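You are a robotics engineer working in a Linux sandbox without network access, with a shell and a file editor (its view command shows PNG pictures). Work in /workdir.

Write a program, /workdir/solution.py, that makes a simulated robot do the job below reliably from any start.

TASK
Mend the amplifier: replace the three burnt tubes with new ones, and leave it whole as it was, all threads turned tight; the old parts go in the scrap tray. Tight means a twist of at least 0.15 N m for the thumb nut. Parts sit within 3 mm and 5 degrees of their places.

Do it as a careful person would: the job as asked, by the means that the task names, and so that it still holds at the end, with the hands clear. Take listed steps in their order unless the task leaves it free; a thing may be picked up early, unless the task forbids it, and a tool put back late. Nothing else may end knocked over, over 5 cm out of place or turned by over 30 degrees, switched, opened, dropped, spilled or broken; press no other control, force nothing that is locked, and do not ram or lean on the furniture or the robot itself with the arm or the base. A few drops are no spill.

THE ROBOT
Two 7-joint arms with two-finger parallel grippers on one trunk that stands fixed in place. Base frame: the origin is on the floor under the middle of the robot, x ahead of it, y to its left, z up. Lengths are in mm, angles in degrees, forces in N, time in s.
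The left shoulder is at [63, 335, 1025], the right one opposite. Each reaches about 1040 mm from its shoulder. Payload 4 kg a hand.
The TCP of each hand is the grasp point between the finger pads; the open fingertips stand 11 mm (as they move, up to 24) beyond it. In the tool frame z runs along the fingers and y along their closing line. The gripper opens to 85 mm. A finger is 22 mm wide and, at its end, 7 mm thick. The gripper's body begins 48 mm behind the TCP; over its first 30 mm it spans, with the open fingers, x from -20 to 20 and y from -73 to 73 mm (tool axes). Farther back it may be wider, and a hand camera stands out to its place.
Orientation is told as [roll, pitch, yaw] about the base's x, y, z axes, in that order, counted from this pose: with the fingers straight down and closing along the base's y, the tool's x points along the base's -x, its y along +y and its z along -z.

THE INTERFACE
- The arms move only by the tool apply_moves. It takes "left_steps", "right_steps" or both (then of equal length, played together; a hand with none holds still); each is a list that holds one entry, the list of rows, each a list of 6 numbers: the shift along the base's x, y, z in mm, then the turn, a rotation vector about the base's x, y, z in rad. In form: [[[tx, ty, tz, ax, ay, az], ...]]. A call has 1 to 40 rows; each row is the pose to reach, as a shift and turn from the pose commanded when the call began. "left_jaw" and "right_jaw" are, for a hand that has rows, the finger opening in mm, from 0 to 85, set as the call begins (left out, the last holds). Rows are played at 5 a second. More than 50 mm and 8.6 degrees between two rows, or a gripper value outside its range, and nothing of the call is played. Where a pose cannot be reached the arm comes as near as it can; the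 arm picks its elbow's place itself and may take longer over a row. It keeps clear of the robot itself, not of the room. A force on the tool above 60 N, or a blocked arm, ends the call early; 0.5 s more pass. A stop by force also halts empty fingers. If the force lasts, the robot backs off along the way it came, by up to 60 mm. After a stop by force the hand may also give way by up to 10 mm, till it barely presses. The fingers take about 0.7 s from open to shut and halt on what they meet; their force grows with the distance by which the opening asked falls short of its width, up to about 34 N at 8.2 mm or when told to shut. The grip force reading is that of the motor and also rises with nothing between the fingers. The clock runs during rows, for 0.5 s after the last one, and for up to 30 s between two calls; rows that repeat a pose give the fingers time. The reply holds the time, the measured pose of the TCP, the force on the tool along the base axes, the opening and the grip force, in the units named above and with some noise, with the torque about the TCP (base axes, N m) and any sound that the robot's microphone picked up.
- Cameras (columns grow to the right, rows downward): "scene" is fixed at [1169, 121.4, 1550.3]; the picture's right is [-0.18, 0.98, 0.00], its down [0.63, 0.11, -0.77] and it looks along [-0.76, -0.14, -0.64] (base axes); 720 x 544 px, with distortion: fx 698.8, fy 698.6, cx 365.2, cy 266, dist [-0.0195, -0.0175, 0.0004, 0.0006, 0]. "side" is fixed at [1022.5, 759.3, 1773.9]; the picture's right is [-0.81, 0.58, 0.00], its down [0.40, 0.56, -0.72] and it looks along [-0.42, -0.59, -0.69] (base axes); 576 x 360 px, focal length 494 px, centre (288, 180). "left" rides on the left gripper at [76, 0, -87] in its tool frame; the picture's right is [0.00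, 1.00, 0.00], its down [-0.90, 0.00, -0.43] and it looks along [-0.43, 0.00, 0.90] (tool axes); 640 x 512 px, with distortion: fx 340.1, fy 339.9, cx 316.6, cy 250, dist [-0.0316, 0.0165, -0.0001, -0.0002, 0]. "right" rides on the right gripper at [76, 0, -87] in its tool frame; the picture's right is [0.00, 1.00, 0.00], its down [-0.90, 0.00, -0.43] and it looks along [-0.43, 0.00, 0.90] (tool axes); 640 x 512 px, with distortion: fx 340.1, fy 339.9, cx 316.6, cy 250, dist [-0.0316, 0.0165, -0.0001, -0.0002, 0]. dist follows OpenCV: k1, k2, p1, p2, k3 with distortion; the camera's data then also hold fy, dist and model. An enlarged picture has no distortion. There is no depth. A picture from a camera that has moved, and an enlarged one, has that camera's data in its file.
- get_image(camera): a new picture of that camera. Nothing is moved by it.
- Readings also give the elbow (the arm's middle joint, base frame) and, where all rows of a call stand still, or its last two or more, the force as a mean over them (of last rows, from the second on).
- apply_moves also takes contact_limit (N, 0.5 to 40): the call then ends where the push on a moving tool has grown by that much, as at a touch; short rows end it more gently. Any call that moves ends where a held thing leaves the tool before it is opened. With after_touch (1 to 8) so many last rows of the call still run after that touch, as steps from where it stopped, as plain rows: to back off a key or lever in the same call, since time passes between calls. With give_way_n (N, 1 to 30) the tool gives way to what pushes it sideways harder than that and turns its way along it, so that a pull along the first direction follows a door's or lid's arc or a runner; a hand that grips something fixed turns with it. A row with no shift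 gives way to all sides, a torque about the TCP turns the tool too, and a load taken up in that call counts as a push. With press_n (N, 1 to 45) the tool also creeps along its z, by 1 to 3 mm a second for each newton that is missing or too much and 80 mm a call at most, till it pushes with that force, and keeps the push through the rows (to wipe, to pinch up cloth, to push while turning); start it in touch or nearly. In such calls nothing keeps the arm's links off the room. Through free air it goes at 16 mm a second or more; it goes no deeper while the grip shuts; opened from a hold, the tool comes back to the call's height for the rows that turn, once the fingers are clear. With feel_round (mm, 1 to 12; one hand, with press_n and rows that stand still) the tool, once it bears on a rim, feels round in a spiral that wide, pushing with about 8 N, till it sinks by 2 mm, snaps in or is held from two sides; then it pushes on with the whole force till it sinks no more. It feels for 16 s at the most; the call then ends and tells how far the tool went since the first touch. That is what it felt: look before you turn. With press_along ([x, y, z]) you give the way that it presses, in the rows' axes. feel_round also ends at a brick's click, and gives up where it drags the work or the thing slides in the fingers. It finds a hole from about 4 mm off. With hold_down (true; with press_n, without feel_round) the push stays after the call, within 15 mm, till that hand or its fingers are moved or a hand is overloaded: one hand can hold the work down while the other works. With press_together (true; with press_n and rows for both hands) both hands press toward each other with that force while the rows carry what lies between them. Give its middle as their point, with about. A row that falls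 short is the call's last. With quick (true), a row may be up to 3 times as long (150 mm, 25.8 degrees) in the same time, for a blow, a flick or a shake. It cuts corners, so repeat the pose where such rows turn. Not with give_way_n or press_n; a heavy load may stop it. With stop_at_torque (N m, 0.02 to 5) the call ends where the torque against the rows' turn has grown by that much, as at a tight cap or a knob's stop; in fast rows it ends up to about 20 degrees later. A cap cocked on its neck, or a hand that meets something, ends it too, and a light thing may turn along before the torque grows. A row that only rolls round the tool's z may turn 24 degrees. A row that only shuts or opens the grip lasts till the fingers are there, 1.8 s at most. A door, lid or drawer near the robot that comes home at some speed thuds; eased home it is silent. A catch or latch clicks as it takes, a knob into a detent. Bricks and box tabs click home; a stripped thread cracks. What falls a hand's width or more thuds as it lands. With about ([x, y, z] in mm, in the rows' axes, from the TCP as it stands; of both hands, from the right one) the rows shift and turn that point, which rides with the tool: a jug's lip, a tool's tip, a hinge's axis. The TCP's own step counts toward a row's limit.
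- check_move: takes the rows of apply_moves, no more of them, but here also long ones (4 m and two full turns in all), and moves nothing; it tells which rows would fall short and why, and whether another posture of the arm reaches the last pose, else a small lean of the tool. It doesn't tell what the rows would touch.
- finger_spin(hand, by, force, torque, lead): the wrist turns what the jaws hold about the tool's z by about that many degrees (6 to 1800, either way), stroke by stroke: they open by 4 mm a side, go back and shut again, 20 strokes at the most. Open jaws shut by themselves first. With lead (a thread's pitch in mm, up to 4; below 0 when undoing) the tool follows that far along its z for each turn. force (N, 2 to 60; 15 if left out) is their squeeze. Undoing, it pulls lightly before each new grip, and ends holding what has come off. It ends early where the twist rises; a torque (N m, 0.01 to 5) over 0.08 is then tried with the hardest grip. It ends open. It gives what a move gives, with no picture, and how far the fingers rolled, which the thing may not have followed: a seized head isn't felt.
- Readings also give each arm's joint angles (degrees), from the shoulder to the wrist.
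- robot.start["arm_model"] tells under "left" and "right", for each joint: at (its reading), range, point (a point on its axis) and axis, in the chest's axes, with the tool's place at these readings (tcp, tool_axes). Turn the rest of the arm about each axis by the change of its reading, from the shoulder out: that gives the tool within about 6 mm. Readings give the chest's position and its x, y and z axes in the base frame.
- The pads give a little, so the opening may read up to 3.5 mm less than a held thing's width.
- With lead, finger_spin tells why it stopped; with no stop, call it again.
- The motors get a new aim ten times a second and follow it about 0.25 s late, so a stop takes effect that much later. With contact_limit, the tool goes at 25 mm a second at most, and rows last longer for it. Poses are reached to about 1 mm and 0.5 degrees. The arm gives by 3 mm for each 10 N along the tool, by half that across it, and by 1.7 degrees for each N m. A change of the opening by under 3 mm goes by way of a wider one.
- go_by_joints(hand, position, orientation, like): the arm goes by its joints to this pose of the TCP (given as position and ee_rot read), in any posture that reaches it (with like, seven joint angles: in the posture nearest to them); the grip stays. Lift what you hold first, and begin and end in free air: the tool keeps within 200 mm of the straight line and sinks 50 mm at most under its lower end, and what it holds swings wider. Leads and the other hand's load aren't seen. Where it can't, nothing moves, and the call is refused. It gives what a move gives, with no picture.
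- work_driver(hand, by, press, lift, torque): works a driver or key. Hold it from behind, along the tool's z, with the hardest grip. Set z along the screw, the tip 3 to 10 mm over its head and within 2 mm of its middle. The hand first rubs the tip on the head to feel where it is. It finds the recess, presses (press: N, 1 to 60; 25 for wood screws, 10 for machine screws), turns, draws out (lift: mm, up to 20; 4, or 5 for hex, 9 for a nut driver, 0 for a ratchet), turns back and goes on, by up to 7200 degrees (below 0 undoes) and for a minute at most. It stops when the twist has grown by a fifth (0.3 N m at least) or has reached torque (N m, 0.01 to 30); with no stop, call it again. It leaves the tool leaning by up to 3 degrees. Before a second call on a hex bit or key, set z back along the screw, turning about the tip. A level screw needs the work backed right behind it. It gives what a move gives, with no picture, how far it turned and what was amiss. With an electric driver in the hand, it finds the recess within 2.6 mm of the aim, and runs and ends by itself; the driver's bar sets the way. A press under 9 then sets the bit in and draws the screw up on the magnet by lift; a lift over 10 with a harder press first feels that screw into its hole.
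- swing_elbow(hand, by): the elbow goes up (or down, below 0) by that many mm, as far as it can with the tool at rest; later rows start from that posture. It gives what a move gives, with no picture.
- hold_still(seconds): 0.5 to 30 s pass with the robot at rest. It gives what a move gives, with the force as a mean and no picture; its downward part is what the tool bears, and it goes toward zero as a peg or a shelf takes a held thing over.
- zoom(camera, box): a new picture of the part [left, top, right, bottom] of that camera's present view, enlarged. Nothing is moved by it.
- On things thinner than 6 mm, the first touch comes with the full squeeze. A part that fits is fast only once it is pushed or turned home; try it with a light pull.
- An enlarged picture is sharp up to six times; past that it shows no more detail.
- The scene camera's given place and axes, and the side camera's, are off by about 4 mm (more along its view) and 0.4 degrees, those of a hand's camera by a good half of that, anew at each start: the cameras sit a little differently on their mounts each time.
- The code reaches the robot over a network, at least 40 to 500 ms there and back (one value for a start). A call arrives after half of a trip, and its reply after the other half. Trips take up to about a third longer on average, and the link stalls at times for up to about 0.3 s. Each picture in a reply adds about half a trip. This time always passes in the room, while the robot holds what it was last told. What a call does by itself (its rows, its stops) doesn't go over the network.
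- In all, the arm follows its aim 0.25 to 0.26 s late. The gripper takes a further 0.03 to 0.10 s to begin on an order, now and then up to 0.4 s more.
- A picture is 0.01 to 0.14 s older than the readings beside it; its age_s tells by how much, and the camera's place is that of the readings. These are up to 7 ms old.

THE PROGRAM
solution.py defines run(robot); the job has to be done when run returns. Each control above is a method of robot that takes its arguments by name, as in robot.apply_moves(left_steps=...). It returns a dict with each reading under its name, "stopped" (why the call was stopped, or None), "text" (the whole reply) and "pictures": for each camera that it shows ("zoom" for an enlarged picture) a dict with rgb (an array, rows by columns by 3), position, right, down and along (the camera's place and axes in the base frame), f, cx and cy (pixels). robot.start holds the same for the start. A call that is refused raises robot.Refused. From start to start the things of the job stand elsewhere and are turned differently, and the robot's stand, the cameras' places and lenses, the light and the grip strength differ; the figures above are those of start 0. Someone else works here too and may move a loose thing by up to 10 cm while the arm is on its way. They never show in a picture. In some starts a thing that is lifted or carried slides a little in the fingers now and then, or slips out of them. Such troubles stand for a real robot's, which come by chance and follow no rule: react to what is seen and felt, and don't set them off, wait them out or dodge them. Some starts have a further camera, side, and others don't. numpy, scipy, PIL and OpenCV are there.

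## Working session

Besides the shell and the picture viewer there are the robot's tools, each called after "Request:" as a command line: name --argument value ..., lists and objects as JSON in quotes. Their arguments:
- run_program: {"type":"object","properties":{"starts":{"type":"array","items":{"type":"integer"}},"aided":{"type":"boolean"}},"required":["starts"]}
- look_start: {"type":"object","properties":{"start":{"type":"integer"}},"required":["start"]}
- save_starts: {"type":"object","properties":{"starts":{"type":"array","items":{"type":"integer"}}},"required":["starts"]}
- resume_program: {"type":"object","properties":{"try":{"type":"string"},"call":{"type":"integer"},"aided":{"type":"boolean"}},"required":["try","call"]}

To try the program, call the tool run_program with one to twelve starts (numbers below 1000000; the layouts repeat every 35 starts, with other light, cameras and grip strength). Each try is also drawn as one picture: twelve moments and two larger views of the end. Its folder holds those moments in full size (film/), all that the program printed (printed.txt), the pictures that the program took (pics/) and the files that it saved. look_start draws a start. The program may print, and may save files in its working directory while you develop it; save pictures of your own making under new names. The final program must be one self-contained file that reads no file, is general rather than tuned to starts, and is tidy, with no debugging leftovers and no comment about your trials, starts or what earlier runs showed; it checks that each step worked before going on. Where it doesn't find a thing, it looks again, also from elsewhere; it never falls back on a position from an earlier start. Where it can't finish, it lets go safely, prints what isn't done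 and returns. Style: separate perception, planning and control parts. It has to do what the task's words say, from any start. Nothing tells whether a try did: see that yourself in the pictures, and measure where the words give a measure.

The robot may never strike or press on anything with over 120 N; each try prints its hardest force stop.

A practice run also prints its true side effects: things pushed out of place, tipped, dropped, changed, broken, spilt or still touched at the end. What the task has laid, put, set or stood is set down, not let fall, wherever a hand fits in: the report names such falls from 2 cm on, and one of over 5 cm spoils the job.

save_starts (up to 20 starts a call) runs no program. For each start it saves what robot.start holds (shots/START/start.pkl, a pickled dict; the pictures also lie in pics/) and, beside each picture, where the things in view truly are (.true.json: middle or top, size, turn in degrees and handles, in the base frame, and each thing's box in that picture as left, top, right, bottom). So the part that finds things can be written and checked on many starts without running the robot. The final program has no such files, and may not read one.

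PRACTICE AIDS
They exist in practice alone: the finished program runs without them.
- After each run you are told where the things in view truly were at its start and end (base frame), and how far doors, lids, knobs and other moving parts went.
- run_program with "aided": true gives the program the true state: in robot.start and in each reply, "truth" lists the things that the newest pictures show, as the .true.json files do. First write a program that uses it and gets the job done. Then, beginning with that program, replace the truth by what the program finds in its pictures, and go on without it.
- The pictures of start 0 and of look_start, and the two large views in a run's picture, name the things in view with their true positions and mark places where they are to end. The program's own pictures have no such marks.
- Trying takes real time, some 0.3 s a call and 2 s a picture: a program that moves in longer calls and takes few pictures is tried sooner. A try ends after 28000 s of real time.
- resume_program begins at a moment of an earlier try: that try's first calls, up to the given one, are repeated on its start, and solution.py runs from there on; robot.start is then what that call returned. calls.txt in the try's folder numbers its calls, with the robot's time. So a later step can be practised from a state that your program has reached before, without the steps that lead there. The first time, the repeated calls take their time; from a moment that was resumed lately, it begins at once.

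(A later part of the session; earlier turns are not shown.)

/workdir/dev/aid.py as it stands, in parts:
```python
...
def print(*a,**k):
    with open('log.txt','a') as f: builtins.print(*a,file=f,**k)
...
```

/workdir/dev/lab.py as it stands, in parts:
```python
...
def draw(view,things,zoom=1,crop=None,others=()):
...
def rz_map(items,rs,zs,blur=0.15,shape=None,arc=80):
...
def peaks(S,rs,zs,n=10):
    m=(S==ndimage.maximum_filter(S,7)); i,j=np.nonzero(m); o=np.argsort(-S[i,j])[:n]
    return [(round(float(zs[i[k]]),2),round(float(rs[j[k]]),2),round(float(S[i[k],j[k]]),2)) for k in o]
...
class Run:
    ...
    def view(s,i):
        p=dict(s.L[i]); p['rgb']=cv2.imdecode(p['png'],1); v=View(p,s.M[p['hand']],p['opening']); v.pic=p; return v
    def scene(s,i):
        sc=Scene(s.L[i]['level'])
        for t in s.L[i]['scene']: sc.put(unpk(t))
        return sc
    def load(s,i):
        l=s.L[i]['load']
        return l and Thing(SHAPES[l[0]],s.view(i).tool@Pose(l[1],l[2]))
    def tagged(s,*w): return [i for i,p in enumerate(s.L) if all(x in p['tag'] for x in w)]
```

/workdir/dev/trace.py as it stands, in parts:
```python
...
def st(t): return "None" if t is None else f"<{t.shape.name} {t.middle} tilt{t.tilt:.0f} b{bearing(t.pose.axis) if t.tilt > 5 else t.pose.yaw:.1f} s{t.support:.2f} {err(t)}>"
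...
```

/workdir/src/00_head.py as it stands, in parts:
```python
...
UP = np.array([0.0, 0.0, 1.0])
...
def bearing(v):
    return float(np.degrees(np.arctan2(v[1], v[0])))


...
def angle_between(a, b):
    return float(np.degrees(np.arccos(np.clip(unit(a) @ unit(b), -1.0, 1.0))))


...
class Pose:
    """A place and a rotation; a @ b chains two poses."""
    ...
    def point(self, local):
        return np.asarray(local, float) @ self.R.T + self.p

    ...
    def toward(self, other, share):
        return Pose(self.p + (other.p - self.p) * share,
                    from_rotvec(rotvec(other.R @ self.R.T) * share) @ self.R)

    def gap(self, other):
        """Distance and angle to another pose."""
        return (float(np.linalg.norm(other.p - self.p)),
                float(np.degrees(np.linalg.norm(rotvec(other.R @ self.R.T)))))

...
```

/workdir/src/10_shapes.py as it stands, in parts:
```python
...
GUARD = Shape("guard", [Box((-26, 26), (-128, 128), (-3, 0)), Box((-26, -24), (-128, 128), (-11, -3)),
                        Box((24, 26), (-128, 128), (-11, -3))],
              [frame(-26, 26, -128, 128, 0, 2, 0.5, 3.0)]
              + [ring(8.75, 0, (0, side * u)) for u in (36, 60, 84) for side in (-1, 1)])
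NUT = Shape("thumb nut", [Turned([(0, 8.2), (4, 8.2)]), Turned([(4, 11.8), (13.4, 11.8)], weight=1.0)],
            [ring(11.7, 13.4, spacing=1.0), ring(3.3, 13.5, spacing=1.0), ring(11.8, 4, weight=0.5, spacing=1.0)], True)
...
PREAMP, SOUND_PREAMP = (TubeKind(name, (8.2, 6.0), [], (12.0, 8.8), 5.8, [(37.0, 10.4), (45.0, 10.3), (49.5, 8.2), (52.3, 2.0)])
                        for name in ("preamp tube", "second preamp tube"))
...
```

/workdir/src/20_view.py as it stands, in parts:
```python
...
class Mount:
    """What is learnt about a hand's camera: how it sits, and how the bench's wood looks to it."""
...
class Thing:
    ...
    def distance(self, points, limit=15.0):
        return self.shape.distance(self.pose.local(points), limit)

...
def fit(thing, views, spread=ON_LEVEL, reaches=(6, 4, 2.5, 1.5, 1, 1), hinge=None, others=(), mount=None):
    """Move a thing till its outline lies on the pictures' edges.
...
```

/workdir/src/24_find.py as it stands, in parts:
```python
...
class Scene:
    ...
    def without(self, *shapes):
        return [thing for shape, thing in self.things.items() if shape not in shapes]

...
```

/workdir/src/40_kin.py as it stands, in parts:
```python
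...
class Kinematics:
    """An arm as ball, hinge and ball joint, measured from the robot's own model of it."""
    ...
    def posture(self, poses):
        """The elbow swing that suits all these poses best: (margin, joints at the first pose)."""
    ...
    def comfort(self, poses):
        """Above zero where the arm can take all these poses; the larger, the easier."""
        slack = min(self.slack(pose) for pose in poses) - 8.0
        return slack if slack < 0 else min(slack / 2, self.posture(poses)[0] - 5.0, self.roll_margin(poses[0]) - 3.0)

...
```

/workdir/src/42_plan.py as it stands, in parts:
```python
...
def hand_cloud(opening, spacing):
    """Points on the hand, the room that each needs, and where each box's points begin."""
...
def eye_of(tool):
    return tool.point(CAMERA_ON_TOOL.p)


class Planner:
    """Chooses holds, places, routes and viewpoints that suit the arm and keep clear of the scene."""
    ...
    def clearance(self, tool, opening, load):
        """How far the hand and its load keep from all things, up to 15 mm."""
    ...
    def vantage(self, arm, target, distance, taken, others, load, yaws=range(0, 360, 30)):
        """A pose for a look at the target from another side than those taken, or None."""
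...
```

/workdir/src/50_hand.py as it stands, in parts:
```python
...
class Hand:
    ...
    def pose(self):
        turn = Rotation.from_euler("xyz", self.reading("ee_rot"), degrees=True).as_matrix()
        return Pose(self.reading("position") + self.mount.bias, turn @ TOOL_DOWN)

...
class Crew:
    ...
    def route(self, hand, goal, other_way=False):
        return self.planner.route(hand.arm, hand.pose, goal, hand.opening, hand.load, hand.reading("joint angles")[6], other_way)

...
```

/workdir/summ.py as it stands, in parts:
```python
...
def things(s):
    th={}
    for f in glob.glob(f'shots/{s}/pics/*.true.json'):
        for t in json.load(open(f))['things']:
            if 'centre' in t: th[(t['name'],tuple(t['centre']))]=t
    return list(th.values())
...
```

View /workdir/m.png

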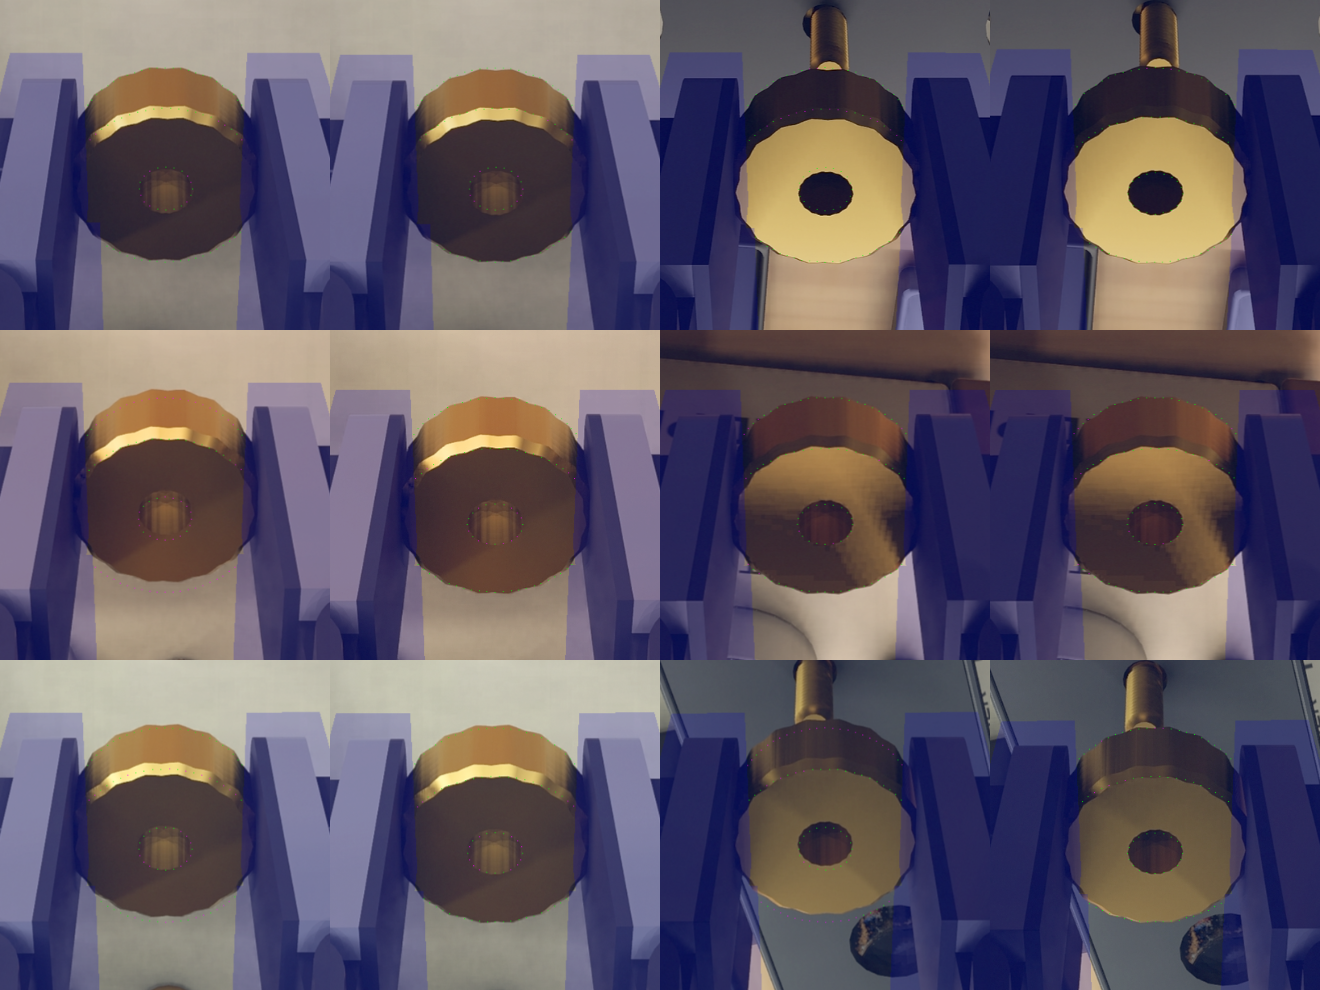

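```bash
cd /workdir; sed -n 110,114p runs/017_start13/log.txt | cut -c1-420; sed -n 372,386p runs/017_start13/calls.txt; ls runs/017_start13/film; cat runs/017_start13/printed.txt; cat > dev/n2.py <<'E'
exec(open('/workdir/dev/lab.py').read())
items=[]
for d in ('017_start0','017_start13','017_start6','017_start1','017_start34','017_start2','017_start19'):
    r=Run(d)
    for i in r.tagged('straddle_nut')+r.tagged('measure')[-2:]:
        sc=r.scene(i)
        if NUT not in sc or sc[NUT].pose.p[2]<930: continue
        v=r.view(i); t=fit(sc[NUT],[v],(2,2,.1,0,0,0),(2,1.5,1,.7,.5))
        if t.support>0.35: items.append((v,t.pose))
print(len(items))
rs=np.arange(1,14,0.1); zs=np.arange(-1,16,0.1)
S=rz_map(items,rs,zs,0.12); print(peaks(S,rs,zs,10))
# far side
S2=rz_map([(v,Pose(p.p,p.R)) for v,p in items],rs,zs,0.12,arc=180); print(peaks(S2,rs,zs,8))
E
python dev/n2.py
```

```text
896    apply_moves right [] stopped in row 26 (right hand): the force on the tool passed its limit at 60 N (the readings are from after th [608.  -75.2 981.7] 39.2
896 TROUBLE Trouble the right arm did not get to its place: stopped in row 26 (right hand): the force on the tool passed its limit at 60 N (the readings are from after the stop); the commanded pose is now the measured one ['measure', 'around', 'reaches', 'travel', 'go']
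901  measure#75 <new preamp tube [595.3 -92.6 879.3] tilt0 b4.2 s0.49 ERR[-0.7  0.4  0.3] tilt0> local [  0.1 -40.   52.8] 0.4
901 STEP put the guard back
901  plan 0s guard 1 arm1 lean25 c1.0+0.5 jaw70 tilt25
372 875.6 s apply_moves
373 875.9 s check_move
374 881.6 s apply_moves
375 881.7 s check_move
376 886.9 s apply_moves
377 889.6 s apply_moves
378 889.7 s zoom
379 889.9 s check_move
380 895.5 s apply_moves
381 895.8 s check_move
382 900.6 s apply_moves
383 900.7 s zoom
384 902.0 s check_move
385 906.4 s apply_moves
386 906.5 s check_move
00_0s.png
01_26s.png
02_55s.png
03_81s.png
04_136s.png
05_305s.png
06_421s.png
07_520s.png
08_647s.png
09_799s.png
10_985s.png
11_1273s.png
The amplifier is mended.
19
[(14.4, 3.3, 0.63), (14.4, 10.8, 0.5), (13.7, 11.9, 0.49), (15.9, 1.8, 0.4), (4.6, 11.8, 0.26), (9.4, 10.2, 0.26), (6.7, 8.9, 0.2), (1.4, 6.1, 0.17), (-0.1, 5.5, 0.17), (15.4, 2.5, 0.11)]
[(14.4, 3.3, 0.59), (14.5, 10.8, 0.47), (13.3, 11.8, 0.47), (15.9, 2.0, 0.28), (11.1, 1.8, 0.19), (9.9, 1.0, 0.16), (5.0, 11.9, 0.15), (1.5, 6.2, 0.11)]
```

```bash
cd /workdir; cat > dev/r1.py <<'E'
exec(open('/workdir/dev/lab.py').read())
r=Run('017_start13'); st=pickle.load(open('/workdir/shots/13/start.pkl','rb'))
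chest=Pose(st['chest position'],np.array(st['chest axes']).T); arm=Kinematics(st['arm_model']['right'],chest)
for i in (73,74): print(r.L[i]['tag'],r.L[i]['hand'],r.L[i]['t'],r.L[i]['tool'][0],angle_between(r.L[i]['tool'][1][:,2],-UP),r.L[i]['opening'])
sc=r.scene(73); pl=Planner(sc); a=Pose(*r.L[73]['tool']); th=sc[PREAMP.new]
b=pl.vantage(arm,th.middle,190,[eye_of(a)],sc.without(PREAMP.new),None); print(b.p,angle_between(b.axis,-UP),a.gap(b))
q=arm.posture([a])[1]; print(q,arm.posture([b]))
way=pl.route(arm,a,b,39,None,q[6])
pts=[a]+way
for p0,p1 in zip(pts,pts[1:]):
    for s in (0,.33,.66):
        p=p0.toward(p1,s); P=p.point(hand_cloud(39,3.0)[0])
        d={t.shape.name:t.distance(P,60).min() for t in sc.things.values()}; k=min(d,key=d.get)
        print(p.p,f"tilt{angle_between(p.axis,-UP):.0f} cl{pl.clearance(p,39,None):.0f}",k,f"{d[k]:.0f}", 'xmax',P[:,0].max().round(), arm.posture([p])[1].round())
E
python dev/r1.py
```

```text
check_seat/measure/around right 889.6 [ 595.  -114.7  953.3] 5.403691469214104 38.5
check_seat/measure/around right 900.6 [558.4 -92.8 946.2] 6.50000000000002 38.9
[606.26 -73.89 952.87] 5.499999999999972 (42.33652178161479, 149.88106283651894)
[  12.21   44.17  -27.09   61.8    23.45   81.09 -127.15] (np.float64(45.072507240390735), array([ 10.38,  43.12, -27.61,  64.1 ,  16.6 ,  71.93,  24.91]))
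[ 595.  -114.7  953.3] tilt5 cl15 guard 24 xmax 661.0 [  12.   44.  -27.   62.   23.   81. -127.]
[ 595.   -114.7   972.96] tilt5 cl15 amplifier 39 xmax 661.0 [  12.   43.  -27.   59.   23.   84. -126.]
[ 595.   -114.7   992.61] tilt5 cl15 amplifier 44 xmax 661.0 [  13.   43.  -27.   57.   23.   87. -126.]
[ 595.   -114.7  1012.87] tilt5 cl15 amplifier 56 xmax 661.0 [  13.   42.  -27.   54.   22.   90. -125.]
[ 595.62 -112.46 1012.87] tilt5 cl15 amplifier 58 xmax 664.0 [  13.   42.  -27.   54.   22.   90. -117.]
[ 596.24 -110.21 1012.87] tilt4 cl15 amplifier 53 xmax 666.0 [  13.   42.  -27.   54.   22.   89. -108.]
[ 596.88 -107.9  1012.87] tilt4 cl15 amplifier 49 xmax 675.0 [  13.   42.  -27.   54.   21.   89. -100.]
[ 597.5  -105.65 1012.87] tilt3 cl15 amplifier 45 xmax 682.0 [ 13.  42. -27.  54.  21.  88. -91.]
[ 598.12 -103.41 1012.87] tilt3 cl15 amplifier 41 xmax 688.0 [ 13.  42. -27.  54.  20.  88. -83.]
[ 598.75 -101.1  1012.87] tilt2 cl15 amplifier 38 xmax 691.0 [ 13.  42. -27.  54.  20.  87. -75.]
[ 599.37  -98.85 1012.87] tilt2 cl15 amplifier 35 xmax 692.0 [ 13.  42. -27.  55.  20.  87. -66.]
[ 599.99  -96.61 1012.87] tilt2 cl15 amplifier 33 xmax 693.0 [ 13.  42. -27.  55.  19.  86. -58.]
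[ 600.63  -94.3  1012.87] tilt2 cl15 amplifier 31 xmax 696.0 [ 12.  42. -27.  55.  19.  86. -49.]
[ 601.25  -92.05 1012.87] tilt2 cl15 amplifier 31 xmax 697.0 [ 12.  42. -27.  55.  19.  85. -41.]
[ 601.87  -89.81 1012.87] tilt2 cl15 amplifier 31 xmax 697.0 [ 12.  42. -27.  55.  18.  85. -33.]
[ 602.51  -87.49 1012.87] tilt2 cl15 amplifier 30 xmax 698.0 [ 12.  42. -27.  55.  18.  84. -24.]
[ 603.13  -85.25 1012.87] tilt3 cl15 amplifier 30 xmax 697.0 [ 12.  41. -27.  55.  17.  84. -16.]
[ 603.75  -83.   1012.87] tilt3 cl15 amplifier 30 xmax 694.0 [ 12.  41. -27.  56.  17.  83.  -8.]
[ 604.38  -80.69 1012.87] tilt4 cl15 amplifier 30 xmax 695.0 [ 12.  41. -27.  56.  17.  83.   1.]
[ 605.    -78.45 1012.87] tilt4 cl15 amplifier 30 xmax 693.0 [ 12.  41. -27.  56.  16.  82.   9.]
[ 605.62  -76.2  1012.87] tilt5 cl15 amplifier 30 xmax 689.0 [ 12.  41. -28.  56.  16.  82.  18.]
[ 606.26  -73.89 1012.87] tilt5 cl15 amplifier 30 xmax 684.0 [ 11.  41. -28.  56.  15.  81.  26.]
[606.26 -73.89 993.07] tilt5 cl11 amplifier 10 xmax 684.0 [ 11.  42. -28.  59.  16.  78.  26.]
[606.26 -73.89 973.27] tilt5 cl0 amplifier -2 xmax 684.0 [ 11.  42. -28.  62.  16.  75.  25.]
```

```bash
cd /workdir; cat > dev/r2.py <<'E'
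exec(open('/workdir/dev/lab.py').read())
np.set_printoptions(precision=0)
for s in sorted(map(int,os.listdir('/workdir/shots'))):
    st=pickle.load(open(f'/workdir/shots/{s}/start.pkl','rb'))
    print(s,*[f"{np.array(st[h+'_position'])} {np.array(st[h+'_joint angles'])}" for h in ('right','left')])
E
python dev/r2.py; head -12 runs/017_start33/calls.txt; grep -c . runs/017_start33/log.txt; grep -h "CHECK\|JUMP" runs/017_start{0,1,2,6,13,19,34}/log.txt | cut -c1-200
```

```text
0 [ 412. -204. 1145.] [-20.  14. -52.  78.  11.  93. 149.] [ 350.  137. 1206.] [ 33.   6.  -0.  71.   0. 103. 147.]
1 [ 427. -170. 1130.] [ -2.  15. -34.  77.   8.  91. 148.] [ 442.  127. 1118.] [ 10.  18. -27.  73.   8.  90. 145.]
2 [ 408. -211. 1172.] [-24.  14. -57.  74.  12.  98. 149.] [ 332.  551. 1162.] [ -29.    5.   12.   80.   -1.   95. -140.]
3 [ 332. -318. 1188.] [ 83. -17.  58.  87.  15. 102. 156.] [ 373.   50. 1207.] [ 40.  16.  -3.  58.   1. 106. 138.]
4 [ 379. -261. 1188.] [-52.  18. -90.  77.  19. 103. 146.] [ 444.  120. 1128.] [ 12.  19. -26.  70.   8.  92. 144.]
5 [ 373. -270. 1182.] [118. -24.  72.  82.  24. 104. 139.] [ 453.   77. 1092.] [ 24.  22. -13.  71.   5.  87. 143.]
6 [ 394. -238. 1160.] [-40.  14. -71.  80.  13.  96. 151.] [ 458.   42. 1150.] [ 31.  26.  -9.  54.   4. 100. 141.]
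7 [ 320. -198. 1192.] [ 27.  -2.   0.  82.   0. 100. 153.] [ 443.  123. 1092.] [  6.  20. -33.  77.  11.  86. 142.]
8 [ 414. -351. 1152.] [115. -31.  77.  83.  31. 103. 148.] [ 368.   78. 1184.] [ 37.  12.  -3.  67.   1. 100. 140.]
9 [ 386. -251. 1112.] [122. -24.  80.  93.  24.  92. 138.] [ 444.  118. 1118.] [ 10.  19. -28.  72.   9.  91. 144.]
10 [ 384. -252. 1118.] [125. -30.  74.  92.  29.  96. 131.] [ 367.   83. 1136.] [ 39.  11.   1.  78.  -0.  91. 142.]
11 [ 420. -187. 1139.] [ -8.  13. -39.  77.   8.  92. 150.] [ 335.  547. 1136.] [ -27.    5.   12.   85.   -1.   90. -140.]
12 [ 422. -184. 1155.] [ -5.  14. -36.  74.   8.  95. 150.] [ 338.  543. 1162.] [ -27.    5.   12.   80.   -1.   95. -141.]
13 [ 412. -204. 1116.] [-32.  23. -77.  83.  22.  92. 137.] [ 425.  176. 1134.] [ -1.  14. -31.  77.   7.  92. 150.]
14 [ 454. -362. 1133.] [  48.   21.   79.   80.  -21.   96. -152.] [ 361.  106. 1192.] [ 34.   9.  -2.  70.   0. 101. 143.]
15 [ 378. -262. 1176.] [-53.  20. -93.  79.  20. 101. 144.] [ 455.   71. 1113.] [ 23.  23. -17.  66.   6.  92. 142.]
16 [ 465. -396. 1118.] [  37.   21.   69.   80.  -20.   92. -150.] [ 370.   68. 1182.] [ 41.  13.   1.  66.  -0. 100. 140.]
17 [ 366. -278. 1139.] [117. -31.  67.  92.  28. 100. 132.] [ 543.   21. 1124.] [ 29.  41. -12.  34.   8. 106. 144.]
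18 [ 364. -281. 1170.] [115. -27.  68.  86.  26. 104. 137.] [ 446.  110. 1125.] [ 15.  20. -22.  70.   7.  92. 144.]
19 [ 343. -155. 1181.] [ 31.   3.  -0.  79.   0.  98. 148.] [ 350.  138. 1156.] [ 12.   6. -24.  81.   2.  94. 144.]
20 [ 357. -290. 1170.] [113. -28.  64.  87.  26. 105. 136.] [ 458.   35. 1166.] [ 35.  27.  -3.  49.   1. 104. 143.]
21 [ 329. -183. 1202.] [ 33.  -0.   4.  78.   0. 102. 152.] [ 449.   98. 1124.] [ 16.  21. -24.  68.   8.  92. 142.]
22 [ 401. -224. 1156.] [-30.  12. -60.  79.  11.  95. 152.] [ 340.  162. 1168.] [ 14.   2. -18.  82.   1.  96. 148.]
23 [ 356. -121. 1177.] [ 35.   7.  -0.  75.   0.  98. 145.] [ 356.  121. 1164.] [ 26.   7. -10.  77.   1.  96. 144.]
24 [ 380. -259. 1118.] [123. -30.  73.  93.  29.  96. 131.] [ 452.   86. 1092.] [ 17.  22. -24.  72.   9.  87. 141.]
25 [ 425. -176. 1155.] [ -1.  14. -32.  73.   7.  95. 150.] [ 430.  162. 1113.] [ -2.  16. -37.  79.  10.  88. 146.]
26 [ 327. -187. 1204.] [ 36.  -1.   8.  78.   0. 103. 152.] [ 445.  114. 1132.] [ 15.  19. -22.  69.   7.  93. 145.]
27 [ 390. -243. 1113.] [-48.  23. -90.  89.  23.  91. 138.] [ 460.  587. 1092.] [ -12.   24.   35.   71.  -14.   89. -136.]
28 [ 360. -286. 1209.] [104. -16.  73.  78.  16. 106. 152.] [ 369.   75. 1132.] [ 41.  12.   2.  77.  -0.  91. 141.]
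29 [ 331. -179. 1220.] [ 35.   1.   6.  74.  -0. 106. 151.] [ 345.  149. 1179.] [ 29.   4.  -4.  78.   0.  98. 148.]
30 [ 384. -253. 1151.] [-51.  21. -92.  83.  22.  97. 142.] [ 373.   52. 1164.] [  9.  22. -53.  66.  17. 100. 123.]
31 [ 443. -124. 1092.] [ 10.  19. -27.  77.   9.  86. 144.] [ 393.  239. 1156.] [-45.  23. -89.  80.  23.  99. 139.]
32 [ 401. -226. 1128.] [-41.  22. -84.  84.  22.  93. 138.] [ 435.  150. 1144.] [  6.  16. -28.  72.   8.  94. 148.]
33 [ 380. -259. 1122.] [116. -20.  80.  92.  20.  91. 143.] [ 335.  544. 1092.] [ -26.    5.   13.   93.   -1.   82. -140.]
34 [ 434. -152. 1126.] [ -1.  18. -38.  75.  11.  91. 144.] [ 438.  139. 1092.] [  1.  19. -36.  79.  11.  86. 143.]
35 [ 396. -235. 1120.] [-44.  20. -83.  86.  20.  91. 142.] [ 345.  150. 1161.] [ 12.   4. -22.  82.   2.  95. 146.]
36 [ 327. -186. 1202.] [ 36.  -1.   8.  78.   0. 102. 152.] [ 339.  162. 1213.] [ 24.   3.  -7.  73.   0. 104. 149.]
37 [ 392. -241. 1168.] [126. -17.  89.  81.  17.  98. 146.] [ 436.  145. 1092.] [ -0.  18. -38.  80.  11.  85. 143.]
38 [ 355. -292. 1221.] [103. -16.  71.  77.  16. 108. 152.] [ 459.   24. 1179.] [ 35.  29.  -6.  43.   3. 108. 141.]
39 [ 398. -230. 1131.] [-42.  23. -86.  84.  23.  94. 138.] [ 372.   56. 1195.] [ 41.  15.  -0.  61.   0. 104. 139.]
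1 0.2 s check_move
2 5.4 s apply_moves
3 10.0 s apply_moves
4 10.2 s check_move
5 12.2 s apply_moves
6 12.3 s get_image
7 12.6 s check_move
8 12.7 s check_move
9 17.9 s apply_moves
10 23.0 s apply_moves
11 24.6 s apply_moves
12 33.8 s go_by_joints
90
```

```bash
cd /workdir; cat > dev/r3.py <<'E'
exec(open('/workdir/dev/lab.py').read())
r=Run('017_start33')
for i,p in enumerate(r.L[:32]):
    if p['tag'].endswith('survey') and p['f']>400: continue
    T=Pose(*p['tool']); g=[t for t in p['scene'] if t[0]=='guard']
    print(i,p['hand'],p['tag'][-18:],round(p['t']),T.p.round(),f"yaw{bearing(-T.R[:,0]):.0f} tilt{angle_between(T.axis,-UP):.0f}",g and (g[0][1].round(),round(bearing(g[0][2][:,0])),round(g[0][3],2)))
st=pickle.load(open('/workdir/shots/33/start.pkl','rb')); chest=Pose(st['chest position'],np.array(st['chest axes']).T)
sc=r.scene(30); pl=Planner(sc); g=sc[GUARD]
for h in ('right','left'):
    arm=Kinematics(st['arm_model'][h],chest)
    for yaw in range(-180,180,30):
        p=pl.vantage(arm,g.pose.p,200,[],[],None,[yaw]); print(h,yaw,p and (p.p.round(),round(arm.comfort([p]))),end='; ')
    print()
E
python dev/r3.py
```

```text
0 right pot_guard/overlook 12 [ 509. -309. 1157.] yaw-10 tilt10 []
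1 right pot_guard/overlook 39 [ 482.  -24. 1156.] yaw20 tilt10 []
2 right /spot_guard/circle 48 [ 663.  -58. 1032.] yaw-159 tilt18 (array([654., -60., 944.]), 21, 0.5)
3 right /spot_guard/circle 51 [ 702. -170. 1030.] yaw-162 tilt18 (array([ 694., -172.,  944.]), 18, 0.3)
4 right /spot_guard/circle 63 [ 659.  -94. 1030.] yaw-69 tilt48 (array([646., -60., 952.]), 21, 0.38)
5 right /spot_guard/circle 68 [ 652.  -57. 1040.] yaw-159 tilt19 (array([646., -60., 952.]), 21, 0.38)
6 right /spot_guard/circle 72 [ 707. -170. 1023.] yaw-162 tilt19 (array([ 700., -172.,  936.]), 18, 0.24)
7 left pot_guard/overlook 80 [ 510.  310. 1158.] yaw10 tilt10 (array([ 700., -172.,  936.]), 18, 0.24)
8 left pot_guard/overlook 84 [ 483.   24. 1159.] yaw-20 tilt10 (array([ 700., -172.,  936.]), 18, 0.24)
9 left /spot_guard/circle 90 [ 657.  -64. 1029.] yaw111 tilt18 (array([654., -58., 944.]), 21, 0.55)
10 left /spot_guard/circle 98 [ 639.  -17. 1019.] yaw-69 tilt6 (array([654., -58., 944.]), 21, 0.55)
11 left /spot_guard/circle 104 [ 604.  -76. 1012.] yaw-158 tilt61 (array([654., -58., 944.]), 21, 0.55)
12 left run/attempt/survey 112 [ 338.  370. 1051.] yaw15 tilt18 (array([654., -57., 943.]), 22, 0.0)
15 left run/attempt/survey 115 [ 518.  183. 1050.] yaw5 tilt18 (array([654., -57., 943.]), 22, 0.0)
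18 left run/attempt/survey 125 [ 676.  184. 1048.] yaw-80 tilt10 (array([654., -57., 943.]), 22, 0.0)
21 left run/attempt/survey 128 [ 620.  393. 1038.] yaw-90 tilt10 (array([654., -57., 943.]), 22, 0.0)
24 left run/attempt/survey 136 [ 620.  203. 1057.] yaw90 tilt10 (array([654., -57., 943.]), 22, 0.0)
27 right empt/survey/circle 147 [ 660.  -53. 1029.] yaw-158 tilt18 (array([654., -57., 944.]), 21, 0.0)
28 right run/attempt/survey 152 [ 677. -159. 1073.] yaw75 tilt20 (array([654., -57., 944.]), 21, 0.0)
31 right t/approach/recheck 178 [ 655.  -56. 1045.] yaw51 tilt4 (array([654., -57., 944.]), 21, 0.0)
right -180 (array([ 661.,  -57., 1030.]), 40); right -150 (array([ 660.,  -53., 1030.]), 45); right -120 (array([ 658.,  -51., 1030.]), 36); right -90 (array([ 654.,  -50., 1030.]), 19); right -60 None; right -30 (array([ 617.,  -35., 1019.]), 22); right 0 (array([ 611.,  -57., 1019.]), 20); right 30 None; right 60 (array([ 633.,  -94., 1019.]), 11); right 90 (array([ 654., -100., 1019.]), 16); right 120 (array([ 646.,  -44., 1029.]), 7); right 150 (array([ 660.,  -61., 1030.]), 26); 
left -180 (array([ 661.,  -57., 1030.]), 13); left -150 (array([ 608.,  -84., 1012.]), 21); left -120 None; left -90 None; left -60 (array([ 633.,  -20., 1019.]), 9); left -30 None; left 0 (array([ 611.,  -57., 1019.]), 8); left 30 None; left 60 None; left 90 (array([ 654.,   -3., 1012.]), 50); left 120 (array([ 658.,  -63., 1030.]), 15); left 150 (array([ 660.,  -61., 1030.]), 20); 
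```

```bash
cd /workdir; cat > dev/r4.py <<'E'
exec(open('/workdir/dev/lab.py').read())
r=Run('017_start33'); g=r.scene(30)[GUARD]; r.M['right']=Mount(); ims=[]
for i in (2,4,27,28,31,9):
    v=r.view(i); ims.append(draw(v,[g])); print(i,v.pic.get('age_s'),v.f,v.centre,fit(g,[v],(30,30,10,0,0,30),(6,5,4,2.5,1.5)).support)
cv2.imwrite('/workdir/m.png',cv2.resize(np.vstack([np.hstack(ims[i:i+3]) for i in (0,3)]),None,fx=.8,fy=.8,interpolation=cv2.INTER_AREA)[...,::-1])
E
python dev/r4.py
```

```text
2 0.037 [340.1 339.9] [316.1 249.5] 0.6388354686970653
4 0.022 [340.1 339.9] [316.1 249.5] 0.7108105653560941
27 0.017 [340.1 339.9] [316.1 249.5] 0.6436761339760887
28 0.029 [340.1 339.9] [316.1 249.5] 0.6017059616733923
31 0.029 [1731.7 1731.7] [270.8 367.1] 0.5576996515844923
9 0.025 [340.1 339.9] [316.1 249.5] 0.6902542138049662
```

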